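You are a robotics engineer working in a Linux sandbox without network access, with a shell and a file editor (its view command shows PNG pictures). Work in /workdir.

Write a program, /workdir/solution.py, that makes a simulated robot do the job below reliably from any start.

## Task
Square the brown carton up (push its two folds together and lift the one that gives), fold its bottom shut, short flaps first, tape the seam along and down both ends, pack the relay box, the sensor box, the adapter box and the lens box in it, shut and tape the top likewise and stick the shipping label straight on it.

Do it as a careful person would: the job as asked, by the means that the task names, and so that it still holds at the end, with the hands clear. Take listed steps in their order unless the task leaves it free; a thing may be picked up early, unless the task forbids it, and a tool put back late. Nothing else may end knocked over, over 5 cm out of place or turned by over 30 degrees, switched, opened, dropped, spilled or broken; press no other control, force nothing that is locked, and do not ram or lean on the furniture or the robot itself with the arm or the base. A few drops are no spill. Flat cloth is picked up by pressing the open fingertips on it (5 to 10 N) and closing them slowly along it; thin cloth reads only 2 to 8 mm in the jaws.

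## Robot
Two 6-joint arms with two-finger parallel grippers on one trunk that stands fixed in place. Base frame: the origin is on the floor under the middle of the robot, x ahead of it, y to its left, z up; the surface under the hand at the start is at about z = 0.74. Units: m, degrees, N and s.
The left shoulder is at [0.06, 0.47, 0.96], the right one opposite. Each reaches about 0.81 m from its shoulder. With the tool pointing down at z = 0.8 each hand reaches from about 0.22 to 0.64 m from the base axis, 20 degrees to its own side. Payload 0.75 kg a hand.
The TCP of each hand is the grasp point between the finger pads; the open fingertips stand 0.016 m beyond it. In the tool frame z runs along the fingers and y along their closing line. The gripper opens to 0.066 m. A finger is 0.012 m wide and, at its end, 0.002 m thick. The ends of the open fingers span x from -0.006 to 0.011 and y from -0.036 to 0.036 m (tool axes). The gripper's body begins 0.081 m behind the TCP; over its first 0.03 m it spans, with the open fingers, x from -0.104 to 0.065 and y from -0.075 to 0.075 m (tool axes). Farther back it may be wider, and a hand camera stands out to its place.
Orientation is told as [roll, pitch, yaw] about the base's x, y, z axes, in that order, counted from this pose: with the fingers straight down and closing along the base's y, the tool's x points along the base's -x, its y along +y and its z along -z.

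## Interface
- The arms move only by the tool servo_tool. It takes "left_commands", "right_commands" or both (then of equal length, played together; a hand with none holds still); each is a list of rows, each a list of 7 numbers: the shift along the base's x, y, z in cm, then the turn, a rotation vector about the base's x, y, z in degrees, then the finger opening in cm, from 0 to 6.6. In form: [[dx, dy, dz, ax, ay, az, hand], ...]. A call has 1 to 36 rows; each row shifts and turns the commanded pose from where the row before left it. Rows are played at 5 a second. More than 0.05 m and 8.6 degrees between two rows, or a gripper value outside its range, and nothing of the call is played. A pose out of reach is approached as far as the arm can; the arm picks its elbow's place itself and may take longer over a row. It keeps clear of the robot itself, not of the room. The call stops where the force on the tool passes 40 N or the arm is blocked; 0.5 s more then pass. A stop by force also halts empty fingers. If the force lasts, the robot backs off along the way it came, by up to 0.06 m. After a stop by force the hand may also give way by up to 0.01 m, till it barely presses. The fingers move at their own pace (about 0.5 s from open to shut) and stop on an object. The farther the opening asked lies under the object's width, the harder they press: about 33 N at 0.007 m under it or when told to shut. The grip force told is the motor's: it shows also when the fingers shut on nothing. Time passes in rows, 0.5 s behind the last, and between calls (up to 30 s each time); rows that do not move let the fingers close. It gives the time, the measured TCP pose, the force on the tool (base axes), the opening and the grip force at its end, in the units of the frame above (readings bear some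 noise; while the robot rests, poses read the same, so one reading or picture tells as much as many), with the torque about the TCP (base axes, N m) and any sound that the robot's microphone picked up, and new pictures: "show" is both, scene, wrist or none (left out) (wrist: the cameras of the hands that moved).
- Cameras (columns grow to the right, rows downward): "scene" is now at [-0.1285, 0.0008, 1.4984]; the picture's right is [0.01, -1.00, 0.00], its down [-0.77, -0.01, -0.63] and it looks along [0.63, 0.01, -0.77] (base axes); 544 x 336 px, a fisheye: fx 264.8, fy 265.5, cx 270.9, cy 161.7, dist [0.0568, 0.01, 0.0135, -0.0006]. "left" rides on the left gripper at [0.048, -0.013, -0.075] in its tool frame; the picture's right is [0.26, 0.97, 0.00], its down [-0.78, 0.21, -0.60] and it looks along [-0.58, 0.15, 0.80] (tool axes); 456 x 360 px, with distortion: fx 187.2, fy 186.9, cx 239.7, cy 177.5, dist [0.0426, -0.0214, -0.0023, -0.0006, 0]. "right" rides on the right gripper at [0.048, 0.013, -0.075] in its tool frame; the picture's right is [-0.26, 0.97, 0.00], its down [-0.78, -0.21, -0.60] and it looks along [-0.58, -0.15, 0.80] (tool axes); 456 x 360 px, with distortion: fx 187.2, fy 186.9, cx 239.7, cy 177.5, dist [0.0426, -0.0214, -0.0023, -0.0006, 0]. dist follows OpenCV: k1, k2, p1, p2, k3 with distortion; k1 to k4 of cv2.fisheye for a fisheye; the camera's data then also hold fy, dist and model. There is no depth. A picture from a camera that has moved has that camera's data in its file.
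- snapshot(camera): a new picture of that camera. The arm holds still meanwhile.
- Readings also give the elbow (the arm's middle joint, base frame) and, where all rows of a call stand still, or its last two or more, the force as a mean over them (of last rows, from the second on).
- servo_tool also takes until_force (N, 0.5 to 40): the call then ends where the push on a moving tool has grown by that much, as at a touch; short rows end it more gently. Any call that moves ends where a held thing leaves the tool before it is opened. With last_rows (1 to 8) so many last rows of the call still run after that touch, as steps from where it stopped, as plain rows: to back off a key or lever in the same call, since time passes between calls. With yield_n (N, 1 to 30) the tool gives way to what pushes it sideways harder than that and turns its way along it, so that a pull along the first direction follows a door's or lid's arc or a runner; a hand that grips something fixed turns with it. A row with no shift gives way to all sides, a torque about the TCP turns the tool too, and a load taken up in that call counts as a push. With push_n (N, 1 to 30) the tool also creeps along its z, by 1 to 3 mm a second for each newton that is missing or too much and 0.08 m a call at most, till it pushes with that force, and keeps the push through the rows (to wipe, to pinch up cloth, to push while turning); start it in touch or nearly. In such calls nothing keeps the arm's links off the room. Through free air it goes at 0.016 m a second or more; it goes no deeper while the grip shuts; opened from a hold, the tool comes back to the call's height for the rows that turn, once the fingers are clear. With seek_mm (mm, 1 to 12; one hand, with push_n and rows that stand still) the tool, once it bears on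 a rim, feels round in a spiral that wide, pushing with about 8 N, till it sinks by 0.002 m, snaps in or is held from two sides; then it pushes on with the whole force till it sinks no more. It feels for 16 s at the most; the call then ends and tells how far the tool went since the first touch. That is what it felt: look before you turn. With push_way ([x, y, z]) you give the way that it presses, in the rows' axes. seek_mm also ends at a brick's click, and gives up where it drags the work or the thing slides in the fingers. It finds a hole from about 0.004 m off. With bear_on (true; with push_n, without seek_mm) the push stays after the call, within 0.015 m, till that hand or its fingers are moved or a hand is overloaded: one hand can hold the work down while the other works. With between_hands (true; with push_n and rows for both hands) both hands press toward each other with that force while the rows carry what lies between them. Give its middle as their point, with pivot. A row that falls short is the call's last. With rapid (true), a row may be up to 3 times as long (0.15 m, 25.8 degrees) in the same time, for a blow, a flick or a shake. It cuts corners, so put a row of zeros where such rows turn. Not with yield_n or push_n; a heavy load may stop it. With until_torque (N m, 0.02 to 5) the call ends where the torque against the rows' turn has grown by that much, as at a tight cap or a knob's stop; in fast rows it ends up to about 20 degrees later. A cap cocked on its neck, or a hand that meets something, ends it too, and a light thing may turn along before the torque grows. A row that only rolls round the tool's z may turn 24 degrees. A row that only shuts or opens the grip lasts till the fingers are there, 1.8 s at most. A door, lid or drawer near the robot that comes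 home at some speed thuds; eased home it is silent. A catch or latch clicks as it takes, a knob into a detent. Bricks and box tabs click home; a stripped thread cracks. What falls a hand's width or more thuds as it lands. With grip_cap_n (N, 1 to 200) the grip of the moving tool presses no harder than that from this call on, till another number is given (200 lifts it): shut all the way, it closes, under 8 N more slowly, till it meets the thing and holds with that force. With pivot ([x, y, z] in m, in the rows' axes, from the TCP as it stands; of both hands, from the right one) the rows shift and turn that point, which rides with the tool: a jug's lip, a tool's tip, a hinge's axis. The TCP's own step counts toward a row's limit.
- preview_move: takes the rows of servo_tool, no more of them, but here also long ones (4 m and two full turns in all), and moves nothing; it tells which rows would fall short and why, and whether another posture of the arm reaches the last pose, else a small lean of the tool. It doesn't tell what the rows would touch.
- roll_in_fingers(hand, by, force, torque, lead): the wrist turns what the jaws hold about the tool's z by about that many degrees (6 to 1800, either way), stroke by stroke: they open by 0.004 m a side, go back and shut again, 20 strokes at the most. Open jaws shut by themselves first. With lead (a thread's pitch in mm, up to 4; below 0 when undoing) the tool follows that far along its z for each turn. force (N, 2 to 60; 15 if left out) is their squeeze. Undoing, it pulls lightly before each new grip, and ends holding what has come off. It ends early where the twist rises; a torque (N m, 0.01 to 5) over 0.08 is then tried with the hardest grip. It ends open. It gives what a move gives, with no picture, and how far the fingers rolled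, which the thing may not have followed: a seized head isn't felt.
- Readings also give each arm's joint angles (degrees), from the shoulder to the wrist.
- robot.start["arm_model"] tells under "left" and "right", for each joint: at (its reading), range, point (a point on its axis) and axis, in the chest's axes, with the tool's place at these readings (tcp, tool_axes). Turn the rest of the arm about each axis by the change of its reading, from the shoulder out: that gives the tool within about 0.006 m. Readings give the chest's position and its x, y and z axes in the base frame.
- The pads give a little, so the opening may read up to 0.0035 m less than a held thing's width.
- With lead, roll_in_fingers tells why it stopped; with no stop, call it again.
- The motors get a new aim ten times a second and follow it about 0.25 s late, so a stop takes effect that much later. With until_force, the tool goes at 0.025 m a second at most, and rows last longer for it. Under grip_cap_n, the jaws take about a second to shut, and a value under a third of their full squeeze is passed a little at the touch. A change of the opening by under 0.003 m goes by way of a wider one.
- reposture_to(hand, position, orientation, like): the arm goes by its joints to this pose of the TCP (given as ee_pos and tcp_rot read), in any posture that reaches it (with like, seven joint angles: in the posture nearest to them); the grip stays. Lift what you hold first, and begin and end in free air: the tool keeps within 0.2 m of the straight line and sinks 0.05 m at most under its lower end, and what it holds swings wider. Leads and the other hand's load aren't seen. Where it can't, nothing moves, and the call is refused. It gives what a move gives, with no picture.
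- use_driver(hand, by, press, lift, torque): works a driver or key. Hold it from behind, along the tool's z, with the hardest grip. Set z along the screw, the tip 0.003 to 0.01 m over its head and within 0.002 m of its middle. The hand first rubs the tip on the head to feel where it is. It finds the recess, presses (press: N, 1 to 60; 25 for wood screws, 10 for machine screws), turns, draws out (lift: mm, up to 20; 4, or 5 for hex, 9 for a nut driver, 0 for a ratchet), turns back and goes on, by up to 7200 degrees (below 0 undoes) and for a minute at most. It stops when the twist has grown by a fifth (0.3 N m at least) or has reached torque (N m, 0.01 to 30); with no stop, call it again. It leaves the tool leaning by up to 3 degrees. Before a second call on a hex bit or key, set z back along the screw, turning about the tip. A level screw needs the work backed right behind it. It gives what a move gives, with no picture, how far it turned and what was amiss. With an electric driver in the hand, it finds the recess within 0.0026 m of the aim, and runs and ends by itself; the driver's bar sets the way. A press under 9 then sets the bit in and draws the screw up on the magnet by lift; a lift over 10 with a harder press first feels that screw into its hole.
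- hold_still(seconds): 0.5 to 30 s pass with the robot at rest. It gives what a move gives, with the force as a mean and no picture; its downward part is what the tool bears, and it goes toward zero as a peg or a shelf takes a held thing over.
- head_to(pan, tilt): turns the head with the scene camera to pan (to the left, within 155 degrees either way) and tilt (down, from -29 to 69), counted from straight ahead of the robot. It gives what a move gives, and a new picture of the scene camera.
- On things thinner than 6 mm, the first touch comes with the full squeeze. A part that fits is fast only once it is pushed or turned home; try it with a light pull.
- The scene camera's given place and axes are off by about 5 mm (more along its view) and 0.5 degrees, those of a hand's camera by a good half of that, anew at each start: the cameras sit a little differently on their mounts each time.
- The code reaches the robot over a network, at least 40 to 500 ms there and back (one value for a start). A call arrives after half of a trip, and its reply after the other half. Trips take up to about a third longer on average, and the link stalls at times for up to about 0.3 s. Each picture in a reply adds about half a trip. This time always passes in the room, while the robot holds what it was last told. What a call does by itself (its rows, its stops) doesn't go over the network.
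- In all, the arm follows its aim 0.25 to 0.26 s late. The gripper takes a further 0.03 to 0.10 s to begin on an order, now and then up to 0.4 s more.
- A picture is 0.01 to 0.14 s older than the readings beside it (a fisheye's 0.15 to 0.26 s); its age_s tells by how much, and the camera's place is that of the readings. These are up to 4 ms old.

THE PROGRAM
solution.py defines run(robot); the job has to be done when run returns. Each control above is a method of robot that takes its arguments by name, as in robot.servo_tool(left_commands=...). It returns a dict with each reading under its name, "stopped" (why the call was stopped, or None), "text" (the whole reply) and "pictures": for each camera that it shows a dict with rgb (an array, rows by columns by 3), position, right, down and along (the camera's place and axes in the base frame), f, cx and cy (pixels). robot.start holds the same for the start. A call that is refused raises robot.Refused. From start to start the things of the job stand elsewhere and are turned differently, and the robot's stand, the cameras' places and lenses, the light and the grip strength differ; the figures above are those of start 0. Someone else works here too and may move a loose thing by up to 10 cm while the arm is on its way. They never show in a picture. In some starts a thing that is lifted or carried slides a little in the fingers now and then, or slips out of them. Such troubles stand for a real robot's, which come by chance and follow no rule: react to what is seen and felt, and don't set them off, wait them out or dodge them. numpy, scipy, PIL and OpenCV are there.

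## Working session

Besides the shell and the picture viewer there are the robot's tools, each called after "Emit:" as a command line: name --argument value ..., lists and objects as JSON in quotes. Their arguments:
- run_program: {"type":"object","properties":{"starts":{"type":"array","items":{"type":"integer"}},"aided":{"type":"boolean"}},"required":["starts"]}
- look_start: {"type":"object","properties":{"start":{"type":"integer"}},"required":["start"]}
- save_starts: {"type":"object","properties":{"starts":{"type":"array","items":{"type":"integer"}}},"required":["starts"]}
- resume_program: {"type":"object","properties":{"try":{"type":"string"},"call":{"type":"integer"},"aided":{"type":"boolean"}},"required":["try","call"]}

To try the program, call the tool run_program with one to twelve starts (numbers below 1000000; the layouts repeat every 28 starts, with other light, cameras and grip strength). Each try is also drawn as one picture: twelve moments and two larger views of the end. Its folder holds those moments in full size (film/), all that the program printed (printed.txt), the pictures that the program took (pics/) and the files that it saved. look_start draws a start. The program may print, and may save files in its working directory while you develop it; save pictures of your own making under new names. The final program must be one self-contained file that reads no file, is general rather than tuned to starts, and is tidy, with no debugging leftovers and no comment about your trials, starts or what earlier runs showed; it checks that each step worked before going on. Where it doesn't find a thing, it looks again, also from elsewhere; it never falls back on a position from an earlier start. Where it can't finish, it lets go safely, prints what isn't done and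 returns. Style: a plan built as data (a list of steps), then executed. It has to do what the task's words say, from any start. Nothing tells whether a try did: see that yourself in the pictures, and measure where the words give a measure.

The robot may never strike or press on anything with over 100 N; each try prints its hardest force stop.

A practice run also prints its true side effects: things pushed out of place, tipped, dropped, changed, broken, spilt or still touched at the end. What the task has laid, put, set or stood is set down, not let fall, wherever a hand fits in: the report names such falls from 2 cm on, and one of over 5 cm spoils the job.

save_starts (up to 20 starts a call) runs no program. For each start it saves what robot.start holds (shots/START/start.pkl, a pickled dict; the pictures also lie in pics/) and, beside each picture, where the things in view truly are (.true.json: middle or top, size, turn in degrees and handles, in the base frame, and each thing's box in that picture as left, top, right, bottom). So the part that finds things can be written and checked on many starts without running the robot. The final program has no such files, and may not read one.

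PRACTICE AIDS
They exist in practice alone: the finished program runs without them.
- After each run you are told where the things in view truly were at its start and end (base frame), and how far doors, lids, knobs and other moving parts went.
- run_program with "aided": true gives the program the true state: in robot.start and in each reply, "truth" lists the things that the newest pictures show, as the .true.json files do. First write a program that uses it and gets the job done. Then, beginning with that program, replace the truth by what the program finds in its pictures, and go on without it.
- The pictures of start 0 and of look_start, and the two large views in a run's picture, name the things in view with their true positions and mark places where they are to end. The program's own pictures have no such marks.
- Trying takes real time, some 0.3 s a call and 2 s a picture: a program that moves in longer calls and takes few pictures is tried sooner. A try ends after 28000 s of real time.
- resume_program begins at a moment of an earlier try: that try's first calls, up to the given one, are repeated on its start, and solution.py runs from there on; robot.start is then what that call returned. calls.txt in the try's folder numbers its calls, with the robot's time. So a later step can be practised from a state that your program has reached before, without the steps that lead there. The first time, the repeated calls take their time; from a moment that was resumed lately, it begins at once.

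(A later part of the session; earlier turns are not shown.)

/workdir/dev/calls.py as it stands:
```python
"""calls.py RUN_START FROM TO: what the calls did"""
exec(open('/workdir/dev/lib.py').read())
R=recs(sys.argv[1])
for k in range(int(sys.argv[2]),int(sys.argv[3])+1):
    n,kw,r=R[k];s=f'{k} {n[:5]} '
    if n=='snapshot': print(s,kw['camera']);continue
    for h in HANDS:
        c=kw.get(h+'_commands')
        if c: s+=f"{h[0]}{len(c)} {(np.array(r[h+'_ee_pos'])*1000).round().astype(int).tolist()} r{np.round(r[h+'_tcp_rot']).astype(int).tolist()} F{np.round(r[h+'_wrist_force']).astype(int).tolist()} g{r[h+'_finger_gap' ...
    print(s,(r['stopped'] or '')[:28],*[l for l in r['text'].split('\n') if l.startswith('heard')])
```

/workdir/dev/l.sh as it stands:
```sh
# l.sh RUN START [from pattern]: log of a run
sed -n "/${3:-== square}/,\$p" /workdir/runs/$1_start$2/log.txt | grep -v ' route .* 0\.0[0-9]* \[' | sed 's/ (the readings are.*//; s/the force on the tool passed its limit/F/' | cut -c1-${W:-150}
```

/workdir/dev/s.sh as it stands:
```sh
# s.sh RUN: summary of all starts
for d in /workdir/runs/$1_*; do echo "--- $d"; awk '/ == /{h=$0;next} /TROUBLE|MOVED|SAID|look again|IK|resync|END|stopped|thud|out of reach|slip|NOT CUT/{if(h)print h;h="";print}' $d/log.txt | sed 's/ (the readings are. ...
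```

Emit:
run_program --starts '[1,2,10,15,9,3,7,16]' --aided true

```text
start 1: the program ran to its end; ended at 232 s after 113 calls; force stops 4, the hardest at 42 N; side effects: none; picture: runs/048_start1/film.png
truly, at the start (base frame, m): brown carton middle [0.417, 0.009, 0.742], turned -88.0 degrees; relay box middle [0.459, 0.214, 0.755], turned 2.0 degrees; brown carton inside top [0.373, 0.007, 0.818], turned -88.0 degrees; sensor box middle [0.342, 0.193, 0.756], turned -12.0 degrees; adapter box middle [0.65, 0.117, 0.757], turned -81.0 degrees; lens box middle [0.608, 0.206, 0.762], turned -7.0 degrees; shipping label middle [0.631, -0.11, 0.815], turned -80.0 degrees; brown carton back bottom flap middle [0.333, -0.144, 0.751], turned to 0.0 degrees (shut 90.0, open 0.0); brown carton back wall middle [0.422, -0.141, 0.751], turned to 178.0 degrees (shut 90.0, open 0.0); brown carton front bottom flap middle [0.328, 0.006, 0.742], turned to 0.0 degrees (shut 90.0, open 0.0); brown carton left bottom flap middle [0.331, 0.036, 0.748], turned to 0.0 degrees (shut 90.0, open 0.0); brown carton left wall middle [0.416, 0.039, 0.748], turned to 2.0 degrees (shut 90.0, open 0.0); brown carton back top flap middle [0.511, -0.138, 0.751], turned to 0.0 degrees (shut 90.0, open 0.0); brown carton front top flap middle [0.506, 0.012, 0.742], turned to 0.0 degrees (shut 90.0, open 0.0); brown carton left top flap middle [0.501, 0.042, 0.748], turned to 0.0 degrees (shut 90.0, open 0.0); red tape gun middle [0.416, -0.311, 0.769], turned 4.0 degrees
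truly, at the end (base frame, m): brown carton middle [0.413, 0.087, 0.761], turned -102.0 degrees; relay box middle [0.471, 0.203, 0.755], turned 3.0 degrees; brown carton inside top [0.366, 0.081, 0.837], turned -102.0 degrees; sensor box middle [0.342, 0.193, 0.756], turned -12.0 degrees; adapter box middle [0.65, 0.117, 0.757], turned -81.0 degrees; lens box middle [0.608, 0.206, 0.762], turned -7.0 degrees; shipping label middle [0.631, -0.11, 0.815], turned -80.0 degrees; brown carton left bottom flap middle [0.336, 0.134, 0.807], turned to 0.0 degrees (shut 90.0, open 0.0); brown carton left wall middle [0.419, 0.117, 0.807], turned to 27.5 degrees (shut 90.0, open 0.0); brown carton back bottom flap middle [0.297, -0.037, 0.808], turned to 0.0 degrees (shut 90.0, open 0.0); brown carton front bottom flap middle [0.326, 0.104, 0.762], turned to 0.1 degrees (shut 90.0, open 0.0); brown carton back wall middle [0.384, -0.055, 0.808], turned to 152.5 degrees (shut 90.0, open 0.0); brown carton left top flap middle [0.502, 0.1, 0.807], turned to 0.0 degrees (shut 90.0, open 0.0); brown carton right bottom flap middle [0.294, -0.069, 0.764], turned to 0.5 degrees (shut 90.0, open 0.0); brown carton back top flap middle [0.471, -0.073, 0.808], turned to 0.0 degrees (shut 90.0, open 0.0); brown carton right wall middle [0.378, -0.086, 0.763], turned to 27.5 degrees (shut 90.0, open 0.0)
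truly, parts that move: brown carton back bottom flap turns from 90 (shut) to 0 (open) degrees: 0 at the start, 0 to 0 on the way, 0 at the end; brown carton back wall turns from 90 (shut) to 0 (open) degrees: 178 at the start, 83.4 to 178 on the way, 152.5 at the end; brown carton front bottom flap turns from 90 (shut) to 0 (open) degrees: 0 at the start, 0 to 0.1 on the way, 0.1 at the end; brown carton left bottom flap turns from 90 (shut) to 0 (open) degrees: 0 at the start, 0 to 0 on the way, 0 at the end; brown carton left wall turns from 90 (shut) to 0 (open) degrees: 2 at the start, 2 to 96.6 on the way, 27.5 at the end; brown carton back top flap turns from 90 (shut) to 0 (open) degrees: 0 at the start, 0 to 0 on the way, 0 at the end; brown carton front top flap turns from 90 (shut) to 0 (open) degrees: 0 at the start, 0 to 0.3 on the way, 0.3 at the end; brown carton left top flap turns from 90 (shut) to 0 (open) degrees: 0 at the start, 0 to 0 on the way, 0 at the end
Failed: square the carton up

start 2: the program ran to its end; ended at 282 s after 125 calls; force stops 0; side effects: ship carton back bottom is still touched; ship carton front bottom is still touched; picture: runs/048_start2/film.png
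truly, at the start (base frame, m): relay box middle [0.495, 0.196, 0.755], turned 2.0 degrees; brown carton inside top [0.333, 0.049, 0.818], turned -89.0 degrees; sensor box middle [0.336, 0.225, 0.756], turned 10.0 degrees; adapter box middle [0.61, 0.071, 0.757], turned -99.0 degrees; lens box middle [0.643, 0.176, 0.762], turned 2.0 degrees; shipping label middle [0.651, -0.126, 0.815], turned -72.0 degrees; brown carton back bottom flap middle [0.29, -0.102, 0.751], turned to 0.0 degrees (shut 90.0, open 0.0); brown carton back wall middle [0.379, -0.101, 0.751], turned to 178.0 degrees (shut 90.0, open 0.0); brown carton left bottom flap middle [0.292, 0.078, 0.748], turned to 0.0 degrees (shut 90.0, open 0.0); brown carton front bottom flap middle [0.289, 0.048, 0.742], turned to 0.0 degrees (shut 90.0, open 0.0); brown carton left wall middle [0.377, 0.079, 0.748], turned to 2.0 degrees (shut 90.0, open 0.0); brown carton back top flap middle [0.468, -0.1, 0.751], turned to 0.0 degrees (shut 90.0, open 0.0); brown carton left top flap middle [0.462, 0.08, 0.748], turned to 0.0 degrees (shut 90.0, open 0.0); red tape gun middle [0.418, -0.297, 0.769], turned 3.0 degrees; brown carton front top flap middle [0.466, 0.05, 0.742], turned to 0.0 degrees (shut 90.0, open 0.0)
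truly, at the end (base frame, m): brown carton middle [0.304, -0.063, 0.866], turned -75.0 degrees; relay box middle [0.495, 0.196, 0.755], turned 2.0 degrees; brown carton inside top [0.378, -0.043, 0.911], turned -75.0 degrees; sensor box middle [0.336, 0.225, 0.756], turned 10.0 degrees; adapter box middle [0.61, 0.071, 0.757], turned -99.0 degrees; lens box middle [0.643, 0.176, 0.762], turned 2.0 degrees; shipping label middle [0.651, -0.126, 0.815], turned -72.0 degrees; brown carton left bottom flap middle [0.36, 0.027, 0.914], turned to 89.5 degrees (shut 90.0, open 0.0); brown carton left wall middle [0.348, 0.063, 0.866], turned to 92.4 degrees (shut 90.0, open 0.0); brown carton back bottom flap middle [0.413, -0.026, 0.921], turned to 83.5 degrees (shut 90.0, open 0.0); brown carton front bottom flap middle [0.34, -0.053, 0.921], turned to 84.5 degrees (shut 90.0, open 0.0); brown carton back wall middle [0.45, -0.016, 0.866], turned to 87.6 degrees (shut 90.0, open 0.0); brown carton left top flap middle [0.348, 0.063, 0.782], turned to -0.0 degrees (shut 90.0, open 0.0); brown carton back top flap middle [0.45, -0.016, 0.778], turned to 0.6 degrees (shut 90.0, open 0.0); brown carton front top flap middle [0.305, -0.063, 0.778], turned to 1.6 degrees (shut 90.0, open 0.0); brown carton right wall middle [0.405, -0.142, 0.866], turned to 92.4 degrees (shut 90.0, open 0.0)
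truly, parts that move: brown carton back bottom flap turns from 90 (shut) to 0 (open) degrees: 0 at the start, 0 to 90.3 on the way, 83.5 at the end; brown carton back wall turns from 90 (shut) to 0 (open) degrees: 178 at the start, 45 to 178 on the way, 87.6 at the end; brown carton left bottom flap turns from 90 (shut) to 0 (open) degrees: 0 at the start, 0 to 140.6 on the way, 89.5 at the end; brown carton front bottom flap turns from 90 (shut) to 0 (open) degrees: 0 at the start, 0 to 90.3 on the way, 84.5 at the end; brown carton left wall turns from 90 (shut) to 0 (open) degrees: 2 at the start, 2 to 135 on the way, 92.4 at the end; brown carton back top flap turns from 90 (shut) to 0 (open) degrees: 0 at the start, -1.2 to 1.8 on the way, 0.6 at the end; brown carton left top flap turns from 90 (shut) to 0 (open) degrees: 0 at the start, 0 to 0 on the way, -0 at the end; brown carton front top flap turns from 90 (shut) to 0 (open) degrees: 0 at the start, 0 to 2.5 on the way, 1.6 at the end
Failed: tape the bottom seam from one end

start 10: the program ran to its end; ended at 607 s after 260 calls; force stops 0; side effects: none; picture: runs/048_start10/film.png
truly, at the start (base frame, m): brown carton middle [0.419, 0.025, 0.742], turned -72.0 degrees; relay box middle [0.467, 0.225, 0.755], turned -9.0 degrees; brown carton inside top [0.376, 0.011, 0.818], turned -72.0 degrees; sensor box middle [0.345, 0.191, 0.756], turned 4.0 degrees; adapter box middle [0.606, 0.07, 0.757], turned -65.0 degrees; lens box middle [0.592, 0.173, 0.762], turned 24.0 degrees; shipping label middle [0.675, -0.144, 0.815], turned -89.0 degrees; brown carton back bottom flap middle [0.379, -0.145, 0.751], turned to 0.0 degrees (shut 90.0, open 0.0); brown carton front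 bottom flap middle [0.334, -0.002, 0.742], turned to 0.0 degrees (shut 90.0, open 0.0); brown carton left bottom flap middle [0.329, 0.028, 0.748], turned to 0.0 degrees (shut 90.0, open 0.0); brown carton left wall middle [0.409, 0.053, 0.748], turned to 2.0 degrees (shut 90.0, open 0.0); brown carton left top flap middle [0.49, 0.079, 0.748], turned to 0.0 degrees (shut 90.0, open 0.0); brown carton back wall middle [0.464, -0.118, 0.751], turned to 178.0 degrees (shut 90.0, open 0.0); brown carton front top flap middle [0.503, 0.051, 0.742], turned to 0.0 degrees (shut 90.0, open 0.0); red tape gun middle [0.444, -0.292, 0.769], turned 1.0 degrees; brown carton back top flap middle [0.548, -0.091, 0.751], turned to 0.0 degrees (shut 90.0, open 0.0)
truly, at the end (base frame, m): brown carton middle [0.284, -0.049, 0.792], turned 108.0 degrees; relay box middle [0.331, -0.073, 0.762], turned 108.0 degrees; brown carton inside top [0.357, -0.026, 0.748], turned 108.0 degrees; sensor box middle [0.4, -0.057, 0.763], turned 106.0 degrees; adapter box middle [0.683, 0.023, 0.757], turned -70.0 degrees; lens box middle [0.349, 0.191, 0.762], turned 0.0 degrees; shipping label middle [0.675, -0.144, 0.815], turned -89.0 degrees; brown carton right top flap middle [0.325, 0.073, 0.877], turned to -0.0 degrees (shut 90.0, open 0.0); brown carton left top flap middle [0.391, -0.13, 0.877], turned to -0.0 degrees (shut 90.0, open 0.0); brown carton right wall middle [0.325, 0.073, 0.792], turned to 92.4 degrees (shut 90.0, open 0.0); brown carton back top flap middle [0.451, -0.002, 0.876], turned to -31.1 degrees (shut 90.0, open 0.0); red tape gun middle [0.452, -0.292, 0.769], turned -1.0 degrees; brown carton front top flap middle [0.265, -0.055, 0.876], turned to -30.9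 degrees (shut 90.0, open 0.0)
truly, parts that move: brown carton back bottom flap turns from 90 (shut) to 0 (open) degrees: 0 at the start, -0.3 to 90.3 on the way, 90.1 at the end; brown carton front bottom flap turns from 90 (shut) to 0 (open) degrees: 0 at the start, 0 to 90.3 on the way, 90.2 at the end; brown carton left bottom flap turns from 90 (shut) to 0 (open) degrees: 0 at the start, 0 to 138.2 on the way, 89.9 at the end; brown carton left wall turns from 90 (shut) to 0 (open) degrees: 2 at the start, 2 to 135 on the way, 92.4 at the end; brown carton left top flap turns from 90 (shut) to 0 (open) degrees: 0 at the start, 0 to 0 on the way, -0 at the end; brown carton back wall turns from 90 (shut) to 0 (open) degrees: 178 at the start, 45 to 178 on the way, 87.6 at the end; brown carton front top flap turns from 90 (shut) to 0 (open) degrees: 0 at the start, -65.2 to 2.2 on the way, -30.9 at the end; brown carton back top flap turns from 90 (shut) to 0 (open) degrees: 0 at the start, -66.1 to 0.5 on the way, -31.1 at the end
Failed: pack the adapter box

start 15: the program crashed; ended at 542 s after 227 calls; force stops 1, the hardest at 41 N; side effects: none; picture: runs/048_start15/film.png
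truly, at the start (base frame, m): brown carton middle [0.422, 0.018, 0.742], turned -77.0 degrees; relay box middle [0.497, 0.199, 0.755], turned -1.0 degrees; brown carton inside top [0.379, 0.008, 0.818], turned -77.0 degrees; sensor box middle [0.327, 0.192, 0.756], turned 2.0 degrees; adapter box middle [0.644, 0.099, 0.757], turned -98.0 degrees; lens box middle [0.627, 0.195, 0.762], turned -2.0 degrees; shipping label middle [0.619, -0.068, 0.815], turned -73.0 degrees; brown carton back bottom flap middle [0.369, -0.148, 0.751], turned to 0.0 degrees (shut 90.0, open 0.0); brown carton back wall middle [0.456, -0.129, 0.751], turned to 178.0 degrees (shut 90.0, open 0.0); brown carton front bottom flap middle [0.336, -0.002, 0.742], turned to 0.0 degrees (shut 90.0, open 0.0); brown carton left bottom flap middle [0.333, 0.028, 0.748], turned to 0.0 degrees (shut 90.0, open 0.0); brown carton left wall middle [0.416, 0.047, 0.748], turned to 2.0 degrees (shut 90.0, open 0.0); brown carton back top flap middle [0.542, -0.109, 0.751], turned to 0.0 degrees (shut 90.0, open 0.0); brown carton left top flap middle [0.498, 0.066, 0.748], turned to 0.0 degrees (shut 90.0, open 0.0); brown carton front top flap middle [0.509, 0.037, 0.742], turned to 0.0 degrees (shut 90.0, open 0.0); red tape gun middle [0.525, -0.291, 0.769], turned 8.0 degrees
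truly, at the end (base frame, m): brown carton middle [0.29, -0.039, 0.792], turned 110.0 degrees; relay box middle [0.477, 0.115, 0.755], turned -1.0 degrees; brown carton inside top [0.362, -0.013, 0.748], turned 110.0 degrees; sensor box middle [0.327, 0.192, 0.756], turned 2.0 degrees; adapter box middle [0.644, 0.099, 0.757], turned -98.0 degrees; lens box middle [0.627, 0.195, 0.762], turned -2.0 degrees; shipping label middle [0.619, -0.068, 0.815], turned -73.0 degrees; brown carton right top flap middle [0.327, 0.084, 0.877], turned to 0.0 degrees (shut 90.0, open 0.0); brown carton back top flap middle [0.454, 0.013, 0.876], turned to -29.8 degrees (shut 90.0, open 0.0); brown carton right wall middle [0.327, 0.084, 0.792], turned to 92.3 degrees (shut 90.0, open 0.0); brown carton back wall middle [0.437, 0.007, 0.792], turned to 87.7 degrees (shut 90.0, open 0.0); brown carton front top flap middle [0.272, -0.046, 0.876], turned to -30.2 degrees (shut 90.0, open 0.0); brown carton right bottom flap middle [0.338, 0.048, 0.746], turned to 89.9 degrees (shut 90.0, open 0.0); brown carton left top flap middle [0.399, -0.117, 0.877], turned to -0.0 degrees (shut 90.0, open 0.0); brown carton back bottom flap middle [0.401, -0.006, 0.742], turned to 90.2 degrees (shut 90.0, open 0.0); brown carton front bottom flap middle [0.326, -0.026, 0.742], turned to 90.2 degrees (shut 90.0, open 0.0)
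truly, parts that move: brown carton back bottom flap turns from 90 (shut) to 0 (open) degrees: 0 at the start, -1.5 to 90.3 on the way, 90.2 at the end; brown carton back wall turns from 90 (shut) to 0 (open) degrees: 178 at the start, 45 to 178 on the way, 87.7 at the end; brown carton front bottom flap turns from 90 (shut) to 0 (open) degrees: 0 at the start, -1.5 to 90.3 on the way, 90.2 at the end; brown carton left bottom flap turns from 90 (shut) to 0 (open) degrees: 0 at the start, 0 to 141.1 on the way, 89.9 at the end; brown carton left wall turns from 90 (shut) to 0 (open) degrees: 2 at the start, 2 to 135 on the way, 92.3 at the end; brown carton back top flap turns from 90 (shut) to 0 (open) degrees: 0 at the start, -63.2 to 8.1 on the way, -29.8 at the end; brown carton left top flap turns from 90 (shut) to 0 (open) degrees: 0 at the start, 0 to 0 on the way, -0 at the end; brown carton front top flap turns from 90 (shut) to 0 (open) degrees: 0 at the start, -63.9 to 3.4 on the way, -30.2 at the end
Traceback (most recent call last):
  File "solution.py", line 1812, in run
    def run(robot): _run(Rec(robot));note('END t=%.0f'%REC[0].clock,time.strftime('%X'))
                    ~~~~^^^^^^^^^^^^
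  File "solution.py", line 1741, in run
    if not attempt(job, step, *arguments):
           ~~~~~~~^^^^^^^^^^^^^^^^^^^^^^^
  File "solution.py", line 1725, in attempt
    step(job, *arguments)
    ~~~~^^^^^^^^^^^^^^^^^
  File "solution.py", line 1584, in pack
    take_box(job, name)
    ~~~~~~~~^^^^^^^^^^^
  File "solution.py", line 1564, in take_box
    job.approach(box, hover, "scene", "left")
    ~~~~~~~~~~~~^^^^^^^^^^^^^^^^^^^^^^^^^^^^^
  File "solution.py", line 922, in approach
    hover(before)
    ~~~~~^^^^^^^^
  File "solution.py", line 1558, in hover
    bring_in_reach(job, name)
    ~~~~~~~~~~~~~~^^^^^^^^^^^
  File "solution.py", line 1539, in bring_in_reach
    draw_near(job, name)
    ~~~~~~~~~^^^^^^^^^^^
  File "solution.py", line 1522, in draw_near
    spot = min(job.spots, key=cost)
ValueError: min() iterable argument is empty

start 9: the program ran to its end; ended at 833 s after 355 calls; force stops 0; side effects: ship carton back top is still touched; ship carton front top is still touched; ship gun is still touched; picture: runs/048_start9/film.png
truly, at the start (base frame, m): brown carton middle [0.377, 0.022, 0.742], turned -77.0 degrees; relay box middle [0.49, 0.222, 0.755], turned 8.0 degrees; brown carton inside top [0.333, 0.011, 0.818], turned -77.0 degrees; sensor box middle [0.309, 0.203, 0.756], turned 8.0 degrees; adapter box middle [0.557, 0.122, 0.757], turned -63.0 degrees; lens box middle [0.652, 0.203, 0.762], turned 20.0 degrees; shipping label middle [0.619, -0.11, 0.815], turned -69.0 degrees; brown carton back bottom flap middle [0.325, -0.145, 0.751], turned to 0.0 degrees (shut 90.0, open 0.0); brown carton back wall middle [0.412, -0.124, 0.751], turned to 178.0 degrees (shut 90.0, open 0.0); brown carton front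 bottom flap middle [0.29, 0.001, 0.742], turned to 0.0 degrees (shut 90.0, open 0.0); brown carton left bottom flap middle [0.287, 0.031, 0.748], turned to 0.0 degrees (shut 90.0, open 0.0); brown carton left wall middle [0.37, 0.051, 0.748], turned to 2.0 degrees (shut 90.0, open 0.0); brown carton back top flap middle [0.498, -0.103, 0.751], turned to 0.0 degrees (shut 90.0, open 0.0); brown carton left top flap middle [0.452, 0.071, 0.748], turned to 0.0 degrees (shut 90.0, open 0.0); brown carton front top flap middle [0.463, 0.043, 0.742], turned to 0.0 degrees (shut 90.0, open 0.0); red tape gun middle [0.501, -0.289, 0.769], turned 4.0 degrees
truly, at the end (base frame, m): brown carton middle [0.439, -0.061, 0.792], turned -82.0 degrees; shipping label middle [0.619, -0.11, 0.815], turned -69.0 degrees; red tape gun middle [0.377, -0.31, 1.037], turned 92.0 degrees; brown carton back top flap middle [0.324, -0.072, 0.843], turned to 90.3 degrees (shut 90.0, open 0.0); brown carton front top flap middle [0.401, -0.066, 0.843], turned to 90.3 degrees (shut 90.0, open 0.0); brown carton back wall middle [0.286, -0.077, 0.792], turned to 87.9 degrees (shut 90.0, open 0.0); brown carton right top flap middle [0.374, -0.137, 0.839], turned to 90.0 degrees (shut 90.0, open 0.0); brown carton right wall middle [0.378, -0.175, 0.792], turned to 92.1 degrees (shut 90.0, open 0.0); label feeder middle [0.643, -0.101, 0.777], turned -69.0 degrees; power adapter middle [0.59, -0.428, 0.756], turned -93.0 degrees; power adapter middle [0.586, -0.5, 0.756], turned -94.0 degrees
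truly, parts that move: brown carton back bottom flap turns from 90 (shut) to 0 (open) degrees: 0 at the start, 0 to 90.3 on the way, 90 at the end; brown carton back wall turns from 90 (shut) to 0 (open) degrees: 178 at the start, 45 to 178 on the way, 87.9 at the end; brown carton front bottom flap turns from 90 (shut) to 0 (open) degrees: 0 at the start, 0 to 90.3 on the way, 90 at the end; brown carton left bottom flap turns from 90 (shut) to 0 (open) degrees: 0 at the start, 0 to 142.7 on the way, 89.7 at the end; brown carton left wall turns from 90 (shut) to 0 (open) degrees: 2 at the start, 2 to 135 on the way, 92.2 at the end; brown carton back top flap turns from 90 (shut) to 0 (open) degrees: 0 at the start, -63.2 to 90.3 on the way, 90.3 at the end; brown carton left top flap turns from 90 (shut) to 0 (open) degrees: 0 at the start, 0 to 126.8 on the way, 90 at the end; brown carton front top flap turns from 90 (shut) to 0 (open) degrees: 0 at the start, -65.7 to 90.3 on the way, 90.3 at the end
Failed: tape the top seam from the other end

start 3: the program ran to its end; ended at 789 s after 352 calls; force stops 0; side effects: ship carton back top is still touched; ship carton front top is still touched; ship gun is still touched; picture: runs/048_start3/film.png
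truly, at the start (base frame, m): relay box middle [0.492, 0.213, 0.755], turned 8.0 degrees; brown carton inside top [0.391, 0.017, 0.818], turned -84.0 degrees; sensor box middle [0.328, 0.209, 0.756], turned 31.0 degrees; adapter box middle [0.617, 0.133, 0.757], turned -72.0 degrees; lens box middle [0.599, 0.224, 0.762], turned 1.0 degrees; shipping label middle [0.63, -0.112, 0.815], turned -79.0 degrees; brown carton back bottom flap middle [0.362, -0.137, 0.751], turned to 0.0 degrees (shut 90.0, open 0.0); brown carton front bottom flap middle [0.347, 0.012, 0.742], turned to 0.0 degrees (shut 90.0, open 0.0); brown carton left bottom flap middle [0.348, 0.043, 0.748], turned to 0.0 degrees (shut 90.0, open 0.0); brown carton back wall middle [0.45, -0.128, 0.751], turned to 178.0 degrees (shut 90.0, open 0.0); brown carton left wall middle [0.432, 0.051, 0.748], turned to 2.0 degrees (shut 90.0, open 0.0); brown carton left top flap middle [0.517, 0.059, 0.748], turned to 0.0 degrees (shut 90.0, open 0.0); brown carton back top flap middle [0.538, -0.12, 0.751], turned to 0.0 degrees (shut 90.0, open 0.0); brown carton front top flap middle [0.524, 0.03, 0.742], turned to 0.0 degrees (shut 90.0, open 0.0); red tape gun middle [0.479, -0.299, 0.769], turned 9.0 degrees
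truly, at the end (base frame, m): brown carton middle [0.431, -0.066, 0.792], turned -81.0 degrees; shipping label middle [0.63, -0.112, 0.815], turned -79.0 degrees; brown carton left wall middle [0.338, 0.03, 0.792], turned to 92.1 degrees (shut 90.0, open 0.0); red tape gun middle [0.373, -0.298, 1.039], turned 94.0 degrees; brown carton back top flap middle [0.317, -0.079, 0.843], turned to 90.3 degrees (shut 90.0, open 0.0); brown carton front top flap middle [0.394, -0.072, 0.843], turned to 90.3 degrees (shut 90.0, open 0.0); brown carton back wall middle [0.279, -0.085, 0.792], turned to 87.9 degrees (shut 90.0, open 0.0); brown carton right top flap middle [0.368, -0.143, 0.839], turned to 90.0 degrees (shut 90.0, open 0.0); brown carton right wall middle [0.373, -0.181, 0.792], turned to 92.1 degrees (shut 90.0, open 0.0); label feeder middle [0.656, -0.107, 0.777], turned -79.0 degrees; power adapter middle [0.59, -0.428, 0.756], turned -93.0 degrees; power adapter middle [0.586, -0.5, 0.756], turned -94.0 degrees
truly, parts that move: brown carton back bottom flap turns from 90 (shut) to 0 (open) degrees: 0 at the start, 0 to 90.3 on the way, 90 at the end; brown carton front bottom flap turns from 90 (shut) to 0 (open) degrees: 0 at the start, 0 to 90.3 on the way, 90 at the end; brown carton left bottom flap turns from 90 (shut) to 0 (open) degrees: 0 at the start, 0 to 139.6 on the way, 89.7 at the end; brown carton back wall turns from 90 (shut) to 0 (open) degrees: 178 at the start, 45 to 178 on the way, 87.9 at the end; brown carton left wall turns from 90 (shut) to 0 (open) degrees: 2 at the start, 2 to 135 on the way, 92.1 at the end; brown carton left top flap turns from 90 (shut) to 0 (open) degrees: 0 at the start, 0 to 121.1 on the way, 90 at the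 end; brown carton back top flap turns from 90 (shut) to 0 (open) degrees: 0 at the start, -62.6 to 90.3 on the way, 90.3 at the end; brown carton front top flap turns from 90 (shut) to 0 (open) degrees: 0 at the start, -65.7 to 90.3 on the way, 90.3 at the end
Failed: tape the top seam from the other end

start 7: the program ran to its end; ended at 428 s after 176 calls; force stops 1, the hardest at 40 N; side effects: none; picture: runs/048_start7/film.png
truly, at the start (base frame, m): relay box middle [0.468, 0.204, 0.755], turned 10.0 degrees; brown carton inside top [0.343, -0.028, 0.818], turned -69.0 degrees; sensor box middle [0.326, 0.213, 0.756], turned -11.0 degrees; adapter box middle [0.622, 0.083, 0.757], turned -74.0 degrees; lens box middle [0.599, 0.23, 0.762], turned -23.0 degrees; shipping label middle [0.626, -0.057, 0.815], turned -93.0 degrees; brown carton back bottom flap middle [0.355, -0.184, 0.751], turned to 0.0 degrees (shut 90.0, open 0.0); brown carton front bottom flap middle [0.301, -0.044, 0.742], turned to 0.0 degrees (shut 90.0, open 0.0); brown carton back wall middle [0.438, -0.153, 0.751], turned to 178.0 degrees (shut 90.0, open 0.0); brown carton left bottom flap middle [0.294, -0.015, 0.748], turned to 0.0 degrees (shut 90.0, open 0.0); brown carton left wall middle [0.374, 0.016, 0.748], turned to 2.0 degrees (shut 90.0, open 0.0); brown carton back top flap middle [0.521, -0.121, 0.751], turned to 0.0 degrees (shut 90.0, open 0.0); brown carton front top flap middle [0.467, 0.019, 0.742], turned to 0.0 degrees (shut 90.0, open 0.0); brown carton left top flap middle [0.453, 0.046, 0.748], turned to 0.0 degrees (shut 90.0, open 0.0); red tape gun middle [0.53, -0.293, 0.769], turned 13.0 degrees; label feeder middle [0.652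, -0.058, 0.777], turned -93.0 degrees
truly, at the end (base frame, m): brown carton middle [0.447, -0.046, 0.866], turned 99.0 degrees; relay box middle [0.468, 0.204, 0.755], turned 10.0 degrees; brown carton inside top [0.371, -0.058, 0.911], turned 99.0 degrees; sensor box middle [0.326, 0.213, 0.756], turned -11.0 degrees; adapter box middle [0.622, 0.083, 0.757], turned -74.0 degrees; lens box middle [0.599, 0.23, 0.762], turned -23.0 degrees; shipping label middle [0.626, -0.057, 0.815], turned -93.0 degrees; brown carton left bottom flap middle [0.381, -0.129, 0.913], turned to 90.0 degrees (shut 90.0, open 0.0); brown carton left wall middle [0.388, -0.166, 0.866], turned to 92.4 degrees (shut 90.0, open 0.0); red tape gun middle [0.544, -0.307, 0.769], turned 10.0 degrees; brown carton front bottom flap middle [0.41, -0.052, 0.917], turned to 90.3 degrees (shut 90.0, open 0.0); brown carton back bottom flap middle [0.334, -0.07, 0.917], turned to 90.3 degrees (shut 90.0, open 0.0); power adapter middle [0.59, -0.428, 0.756], turned -93.0 degrees; brown carton left top flap middle [0.388, -0.166, 0.782], turned to -0.0 degrees (shut 90.0, open 0.0); power adapter middle [0.684, -0.43, 0.756], turned -87.0 degrees; power adapter middle [0.586, -0.5, 0.756], turned -94.0 degrees
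truly, parts that move: brown carton back bottom flap turns from 90 (shut) to 0 (open) degrees: 0 at the start, -0.3 to 90.3 on the way, 90.3 at the end; brown carton front bottom flap turns from 90 (shut) to 0 (open) degrees: 0 at the start, 0 to 90.3 on the way, 90.3 at the end; brown carton back wall turns from 90 (shut) to 0 (open) degrees: 178 at the start, 45 to 178 on the way, 87.6 at the end; brown carton left bottom flap turns from 90 (shut) to 0 (open) degrees: 0 at the start, 0 to 139.4 on the way, 90 at the end; brown carton left wall turns from 90 (shut) to 0 (open) degrees: 2 at the start, 2 to 135 on the way, 92.4 at the end; brown carton back top flap turns from 90 (shut) to 0 (open) degrees: 0 at the start, -0.4 to 1.8 on the way, 0.7 at the end; brown carton front top flap turns from 90 (shut) to 0 (open) degrees: 0 at the start, 0 to 1.9 on the way, 1.4 at the end; brown carton left top flap turns from 90 (shut) to 0 (open) degrees: 0 at the start, 0 to 0 on the way, -0 at the end
Failed: put the tape gun down

start 16: the program ran to its end; ended at 818 s after 353 calls; force stops 0; side effects: ship carton back top is still touched; ship carton front top is still touched; ship gun is still touched; picture: runs/048_start16/film.png
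truly, at the start (base frame, m): relay box middle [0.465, 0.231, 0.755], turned 0.0 degrees; brown carton inside top [0.394, 0.018, 0.818], turned -118.0 degrees; sensor box middle [0.311, 0.225, 0.756], turned 22.0 degrees; adapter box middle [0.615, 0.098, 0.757], turned -100.0 degrees; lens box middle [0.632, 0.215, 0.762], turned 11.0 degrees; shipping label middle [0.65, -0.138, 0.815], turned -93.0 degrees; brown carton back bottom flap middle [0.283, -0.092, 0.751], turned to 0.0 degrees (shut 90.0, open 0.0); brown carton back wall middle [0.361, -0.135, 0.751], turned to 178.0 degrees (shut 90.0, open 0.0); brown carton front bottom flap middle [0.355, 0.039, 0.742], turned to 0.0 degrees (shut 90.0, open 0.0); brown carton left bottom flap middle [0.373, 0.064, 0.748], turned to 0.0 degrees (shut 90.0, open 0.0); brown carton back top flap middle [0.44, -0.177, 0.751], turned to 0.0 degrees (shut 90.0, open 0.0); brown carton left wall middle [0.447, 0.024, 0.748], turned to 2.0 degrees (shut 90.0, open 0.0); brown carton front top flap middle [0.511, -0.045, 0.742], turned to 0.0 degrees (shut 90.0, open 0.0); brown carton left top flap middle [0.522, -0.017, 0.748], turned to 0.0 degrees (shut 90.0, open 0.0); red tape gun middle [0.459, -0.313, 0.769], turned 5.0 degrees
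truly, at the end (base frame, m): brown carton middle [0.433, -0.062, 0.792], turned -80.0 degrees; shipping label middle [0.65, -0.138, 0.815], turned -93.0 degrees; brown carton left wall middle [0.338, 0.033, 0.792], turned to 92.2 degrees (shut 90.0, open 0.0); red tape gun middle [0.414, -0.278, 1.124], turned 76.0 degrees; brown carton back top flap middle [0.318, -0.076, 0.843], turned to 90.3 degrees (shut 90.0, open 0.0); brown carton front top flap middle [0.395, -0.068, 0.843], turned to 90.3 degrees (shut 90.0, open 0.0); brown carton back wall middle [0.281, -0.083, 0.792], turned to 87.8 degrees (shut 90.0, open 0.0); brown carton right top flap middle [0.37, -0.14, 0.839], turned to 90.0 degrees (shut 90.0, open 0.0); brown carton right wall middle [0.375, -0.178, 0.792], turned to 92.2 degrees (shut 90.0, open 0.0); label feeder middle [0.676, -0.139, 0.777], turned -93.0 degrees
truly, parts that move: brown carton back bottom flap turns from 90 (shut) to 0 (open) degrees: 0 at the start, 0 to 90.3 on the way, 90 at the end; brown carton back wall turns from 90 (shut) to 0 (open) degrees: 178 at the start, 45 to 178 on the way, 87.8 at the end; brown carton front bottom flap turns from 90 (shut) to 0 (open) degrees: 0 at the start, 0 to 90.3 on the way, 90 at the end; brown carton left bottom flap turns from 90 (shut) to 0 (open) degrees: 0 at the start, 0 to 141.2 on the way, 89.7 at the end; brown carton back top flap turns from 90 (shut) to 0 (open) degrees: 0 at the start, -59.9 to 90.3 on the way, 90.3 at the end; brown carton left wall turns from 90 (shut) to 0 (open) degrees: 2 at the start, 2 to 135 on the way, 92.2 at the end; brown carton front top flap turns from 90 (shut) to 0 (open) degrees: 0 at the start, -64.3 to 90.3 on the way, 90.3 at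 the end; brown carton left top flap turns from 90 (shut) to 0 (open) degrees: 0 at the start, 0 to 120.9 on the way, 90 at the end
Failed: tape the top seam from the other end
```

```bash
cd /workdir
sh dev/s.sh 048 | grep -v -E "SAID|resync|END" | sed 's/ t=[0-9]* [0-9:]*$//; s/stopped in row/row/' | cut -c1-105 | uniq | awk '{k=$0; sub(/^#[0-9]+ /,"",k); if(k!=p) print; p=k}'
```

```text
--- /workdir/runs/048_start1
#44 == square the carton up
#53   ! ['row 12 (right hand): F at 40 N
#85 TROUBLE the carton does not stay square
#94   ! ['row 7 (left hand): F at 40 N
#95   ! ['row 5 (left hand): F at 42 N
#96   ! ['row 6 (left hand): F at 40 N
#96 TROUBLE a move was stopped (row 6 (left hand): F at 40 N)
#104 look again for carton
#111 TROUBLE the carton is not to be seen as it should be
--- /workdir/runs/048_start10
#223 == pack the adapter box
#224 look again for adapter box
#242 TROUBLE the adapter box is not to be seen as it should be
#245 look again for adapter box
#250 TROUBLE the adapter box is not to be seen as it should be
#253 look again for adapter box
#258 TROUBLE the adapter box is not to be seen as it should be
--- /workdir/runs/048_start15
#45 == square the carton up
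#64   ! ['row 11 (right hand): F at 41 N
#69 IK right 0.0 [  26.   17.  136.   74.   24. -120.]
#124 == tape the bottom seam from one end
#215 == pack the relay box
#220 MOVED relay box
#221 look again for relay box
--- /workdir/runs/048_start16
#0 == calibrate the arms and cameras
#218 == draw the lens box near
#223 IK left 0.0206 [  23.   54.   42.    1.   70. -174.]
#325 == tape the top seam from the other end
#333 IK right 0.0 [ 25. -19. 138.  68.   5. -36.]
#334   ! ["right hand out of reach, approached as far as the arm can: row 24 (row 24: the arm can't take 
#335   ! ["right hand out of reach, approached as far as the arm can: row 1 (row 1: the arm can't take th
#335 TROUBLE a hand could not follow its way
#336   ! ["right hand out of reach, approached as far as the arm can: row 1 (row 1: the arm can't take th
#344 IK right 0.0 [ 32. -19. 136. 131.  -7. -99.]
#345   ! ["right hand out of reach, approached as far as the arm can: row 24 (row 24: the arm can't take 
#345 TROUBLE a hand could not follow its way
#345 IK right 0.0 [ 30. -22. 138. 120.  -3. -87.]
#346   ! ["right hand out of reach, approached as far as the arm can: row 1 (row 1: the arm can't take th
#346 IK right 0.0 [  30.  -23.  138.  135.   -4. -102.]
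#347   ! ["right hand out of reach, approached as far as the arm can: row 2 (row 2: the arm can't take th
#347 IK right 0.0 [  30.  -24.  138.  134.   -4. -101.]
#348   ! ["right hand out of reach, approached as far as the arm can: row 1 (row 1: the arm can't take th
#351   ! ["right hand out of reach, approached as far as the arm can: row 2 (row 2: the arm can't take th
#352   ! ["right hand out of reach, approached as far as the arm can: row 1 (row 1: the arm can't take th
#352 TROUBLE a hand could not follow its way
--- /workdir/runs/048_start2
#108 == tape the bottom seam from one end
#113   ! ['row 9 (right hand): the held thing left the tool; the commanded pose is now the measured one']
#116 TROUBLE the tape gun is not in the fingers
--- /workdir/runs/048_start3
#141 == tape the bottom seam from the other end
#324 == tape the top seam from the other end
#332 IK right 0.0366 [  27.  -22.  141.  174.    2. -151.]
#333   ! ['right hand out of reach, approached as far as the arm can: row 24 (row 24: joint 4 at its end 
#333 TROUBLE a hand could not follow its way
#333 IK right 0.0047 [  27.  -24.  141.  174.   -2. -147.]
#341 IK right 0.0 [ 24. -21. 140.  76.   5. -44.]
#342   ! ["right hand out of reach, approached as far as the arm can: row 24 (row 24: the arm can't take 
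#342 TROUBLE a hand could not follow its way
#350 IK right 0.0 [ 24. -21. 140.  74.   6. -41.]
#351   ! ["right hand out of reach, approached as far as the arm can: row 24 (row 24: the arm can't take 
#351 TROUBLE a hand could not follow its way
--- /workdir/runs/048_start7
#164 == put the tape gun down
#168   ! ['row 7 (right hand): F at 40 N
#168 TROUBLE a move was stopped (row 7 (right hand): F at 40 N)
#171 TROUBLE the tape gun is not in the fingers
#172 IK right 0.0031 [  18.   41.   16.   -1.  119. -174.]
#174 TROUBLE the tape gun is not in the fingers
#175 IK right 0.0038 [  19.   46.    6.   -1.  124. -174.]
--- /workdir/runs/048_start9
#315 == tape the top seam from the other end
#323 IK right 0.0532 [  28.  -21.  141.  174.    2. -155.]
#324   ! ["right hand out of reach, approached as far as the arm can: row 24 (row 24: the arm can't take 
#324 TROUBLE a hand could not follow its way
#324 IK right 0.0001 [ 26. -25. 143.  76.   2. -47.]
#332 IK right 0.0001 [ 28. -21. 141.  95.  -2. -60.]
#333   ! ["right hand out of reach, approached as far as the arm can: row 23 (row 23: the arm can't take 
#340 IK right 0.0362 [  22.  -27.  129.  174.  -23. -158.]
#341   ! ['right hand out of reach, approached as far as the arm can: row 14 (row 14: joint 4 at its end 
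#341 TROUBLE a hand could not follow its way
#342 IK right 0.0047 [  24.  -29.  130.  174.  -23. -154.]
#352 IK right 0.0 [  28.  -21.  139.  169.   -3. -135.]
#353   ! ["right hand out of reach, approached as far as the arm can: row 23 (row 23: the arm can't take 
#354   ! ["right hand out of reach, approached as far as the arm can: row 1 (row 1: the arm can't take th
#354 TROUBLE a hand could not follow its way
#354 IK right 0.0 [ 25. -23. 141.  48.   4. -13.]
```

```bash
cd /workdir && grep -h "light gap" runs/048*/log.txt | cut -c1-50 | tr '\n' ' '; echo; python3 dev/calls.py 048_start2 110 114; for s in 3 7 9 10 15 16; do echo "-- $s: $(grep ' held \[' runs/048_start$s/log.txt | sed 's/.*held \[ *\(-[0-9]*\)\. *[0-9]*\. *\(-*[0-9]*\)\.\] g\([0-9]*\).*/\1,\2,g\3/' | tr '\n' ' ')"; done;  python3 dev/calls.py 048_start7 164 170; W=100 sh dev/l.sh 048 7 "== put the tape" | head -4
```

```text
#103   light gap 0.0221 5.7 #128   light gap 0.0218 6.8 #103   light gap 0.022 8.0 #286   light gap 0.022 7.9 #112   light gap 0.0221 10.0 #103   light gap 0.0221 5.1 #285   light gap 0.0221 5.6 #107   light gap 0.0223 5.0 #102   light gap 0.0221 7.2 #277   light gap 0.0224 8.7 
110 servo r21 [374, -314, 822] r[-3, 6, 180] F[2, 1, 6] g44  
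111 snaps  scene
112 servo r8 [375, -315, 768] r[-3, 6, 179] F[3, 1, 10] g22  
113 servo r14 [397, -312, 844] r[-4, 10, 180] F[3, 2, 5] g20  stopped in row 9 (right hand
114 servo r7 [435, -312, 898] r[-3, 10, -180] F[-11, -4, -1] g20  
-- 3: -189,4,g52 -188,1,g52 -188,1,g53 -189,1,g53 -189,1,g53 -188,1,g52 -190,1,g52 -191,3,g52 -186,-11,g50 -186,-12,g50 -186,-13,g51 -186,-13,g51 -186,-13,g51 -188,-13,g32 -187,-15,g35 -187,-15,g36 
-- 7: -183,-12,g51 -186,-13,g50 -185,-13,g51 -185,-14,g51 -193,-14,g51 -195,-12,g49 -193,-14,g51 -195,-13,g52 
-- 9: -181,-13,g50 -181,-14,g50 -181,-14,g50 -181,-14,g50 -181,-15,g50 -182,-14,g49 -182,-16,g50 -185,-13,g50 -180,-15,g48 -179,-18,g49 -180,-17,g49 -180,-17,g49 -180,-17,g49 -181,-18,g34 -182,-18,g35 -182,-18,g38 -182,-18,g36 
-- 10: -185,-13,g50 -185,-12,g49 -184,-13,g50 -184,-15,g50 -184,-14,g50 -186,-14,g49 -185,-15,g50 -187,-13,g49 
-- 15: -180,-14,g49 -181,-15,g48 -179,-15,g50 -179,-17,g49 -179,-17,g49 -189,-16,g48 -187,-16,g49 -188,-15,g48 
-- 16: -183,-9,g52 -183,-11,g51 -183,-12,g52 -183,-13,g52 -183,-13,g52 -186,-11,g50 -184,-13,g51 -185,-10,g51 -181,-13,g50 -181,-15,g50 -182,-16,g50 -182,-15,g50 -182,-16,g50 -183,-17,g36 -186,-16,g34 
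164 snaps  scene
165 servo r28 [552, -309, 1014] r[0, 6, -168] F[-23, -7, -12] g22  
166 snaps  right
167 servo r7 [552, -311, 917] r[0, 6, -168] F[4, 1, 1] g22  
168 servo r7 [487, -324, 801] r[-1, 9, -168] F[5, 2, 2] g0  stopped in row 7 (right hand
169 servo l5 [287, 284, 1064] r[5, -33, -87] F[2, 0, -6] g66  
170 servo r5 [480, -325, 894] r[0, 8, -168] F[-2, -2, -7] g0  
#164 == put the tape gun down t=399 18:22:20
#166   held [-195.   33.  -13.] g52 tw0.5 q0.59 gap21.7 [-2.  1. -3.]
#168   ! ['stopped in row 7 (right hand): F at 40 N
#168 TROUBLE a move was stopped (stopped in row 7 (right hand): F at 40 N)
```

```bash
cd /workdir && W=100 sh dev/l.sh 048 1 "== square" | grep -v -E "SAID|see carton" | sed -n '1,22p'; for s in 2 3 7 9 10 15 16; do echo "$s $(grep -B2 ' 93:' runs/048_start$s/log.txt | cut -c1-75 | sed 's/.*grips//; s/.*93:.*\(lw:[0-9]*\).*/\1/' | tr -s ' ' | tr '\n' ' ') $(grep -h ' opening \[' runs/048_start$s/log.txt | sed 's/.*opening//' | tr '\n' ' ')"; done; W=100 sh dev/l.sh 048 10 "== pack the adapter" | head -12
```

```text
#44 == square the carton up t=81 18:14:18
#53   ! ['stopped in row 12 (right hand): F at 40 N
#59   grips [ -1.3 178.6   3.4]F18 [  -2.8 -173.7    8.9]F15
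#60   grips [ -0.5 178.7   3.5]F14 [  -0.4 -167.9   59.1]F16
#61 opening [67, 145, 126, 61] 0.0057 11.0
#68   grips [ -1.9 176.2   3.5]F20 [  -3.  -174.5    9.7]F15
#69   grips [ -1.7 175.1   3.5]F12 [  -2.2 -165.    60.7]F12
#70 opening [52, 108, 73, 111] 0.0107 24.0
#71   grips [ -2.3 177.3   4. ]F15 [  -1.5 -153.9   81.2]F12
#72   grips [  0.2 175.3   5.5]F11 [  -0.6 -151.4   99.1]F11
#73   grips [  4.6 158.5   6.4]F21 [  -0.7 -157.2  117.9]F9
#74   grips [  3.7 133.6   8. ]F17 [   0.7 -163.   133. ]F9
#75   grips [ -0.3 102.3  18.6]F16 [  -0.8 -162.   143.8]F8
#76   grips [ -1.  102.5  31.2]F17 [  -1.5 -136.4  148. ]F15
#77   grips [ -1.8 103.7  36.4]F17 [  -0.9 -120.6  147.7]F15
#78   grips [ -1.4 107.5  35.3]F4 [  -0.2 -104.7  143.9]F15
#80   93: bb:0 bt:0 bw:152 lb:0 lt:0 lw:28 rb:0 rt:0
#85   lean 1.0
#85 TROUBLE the carton does not stay square
#90 opening found 20 (416.0 23.1 740.0 y-17.2) bb:0 bw:152 fb:0 lb:0 lt:0 lw:28
#94   ! ['stopped in row 7 (left hand): F at 40 N
#95   ! ['stopped in row 5 (left hand): F at 42 N
2  [-3.5 98. 34.1]F16 [ 2.5 -116.8 153.9]F16  [ -1.2 103.1 36. ]F3 [ 2.6 -97. 154.2]F16 lw:94   [68, 65, 105, 148] 0.0097 20.7 
3  [-0.7 99.7 34.6]F16 [ 2.3 -118.2 154. ]F16  [ -0. 103.4 35.5]F4 [ 2.1 -96.6 154.5]F16 lw:95   [69, 66, 74, 113] 0.0094 20.7 
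7  [-1. 99.3 34.2]F15 [ 2.2 -116.3 154.3]F18  [ 0.4 103.2 36.1]F4 [ 1.9 -96.9 154.7]F18 lw:94   [72, 66, 75, 107] 0.0103 21.1 
9  [-3.2 97.2 33.3]F16 [ 2.3 -115.1 154.2]F15  [ -1.2 103.8 34.4]F5 [ 2.5 -97. 154.8]F17 lw:93   [71, 60, 62, 124] 0.0099 21.0 
10  [-2.4 99.7 33.7]F16 [ 2.8 -117.5 154.8]F16  [ -2.8 103.5 34.3]F5 [ 2.6 -97.2 155.3]F17 lw:94   [62, 52, 58, 107] 0.01 21.7 
15  [ -3.2 103.4 34.7]F19 [ 0.1 -117.9 152.1]F15  [ -0.5 109.2 35.2]F4 [ 0.7 -97.9 154. ]F17 lw:90   [76, 153, 138, 84] 0.0062 14.8  [69, 135, 102, 115] 0.0099 21.6 
16  [-2.9 98. 35.9]F15 [ 2.5 -116.5 154.6]F15  [ -0.9 102.9 37.4]F4 [ 2.8 -98.5 155. ]F13 lw:95   [61, 50, 65, 105] 0.0113 22.9 
#223 == pack the adapter box t=545 18:25:17
#224   see adapter box (608.8 79.8 740.0 y-64.2) q0.40 n17 err [ 3. 10.] 1
#224 look again for adapter box
#228   see adapter box (608.7 79.8 740.0 y-64.3) q0.40 n17 err [ 3. 10.] 1
#230   see adapter box (606.1 81.9 740.0 y-63.6) q1.00 n86 err [ 0. 12.] 1
#233   see adapter box (605.6 82.7 740.0 y-63.6) q0.79 n131 err [-0. 13.] 1
#236   see adapter box (450.3 218.5 740.0 y-9.3) q0.00 n0 err [-233.  196.] -29
#236 look again for adapter box
#240   see adapter box (450.3 218.5 740.0 y-9.3) q0.00 n0 err [-233.  196.] -29
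#242   see adapter box (449.3 217.5 740.0 y-4.9) q0.00 n0 err [-234.  195.] -25
#242 TROUBLE the adapter box is not to be seen as it should be
#242   SAID Trouble: the adapter box is not to be seen as it should be.
```

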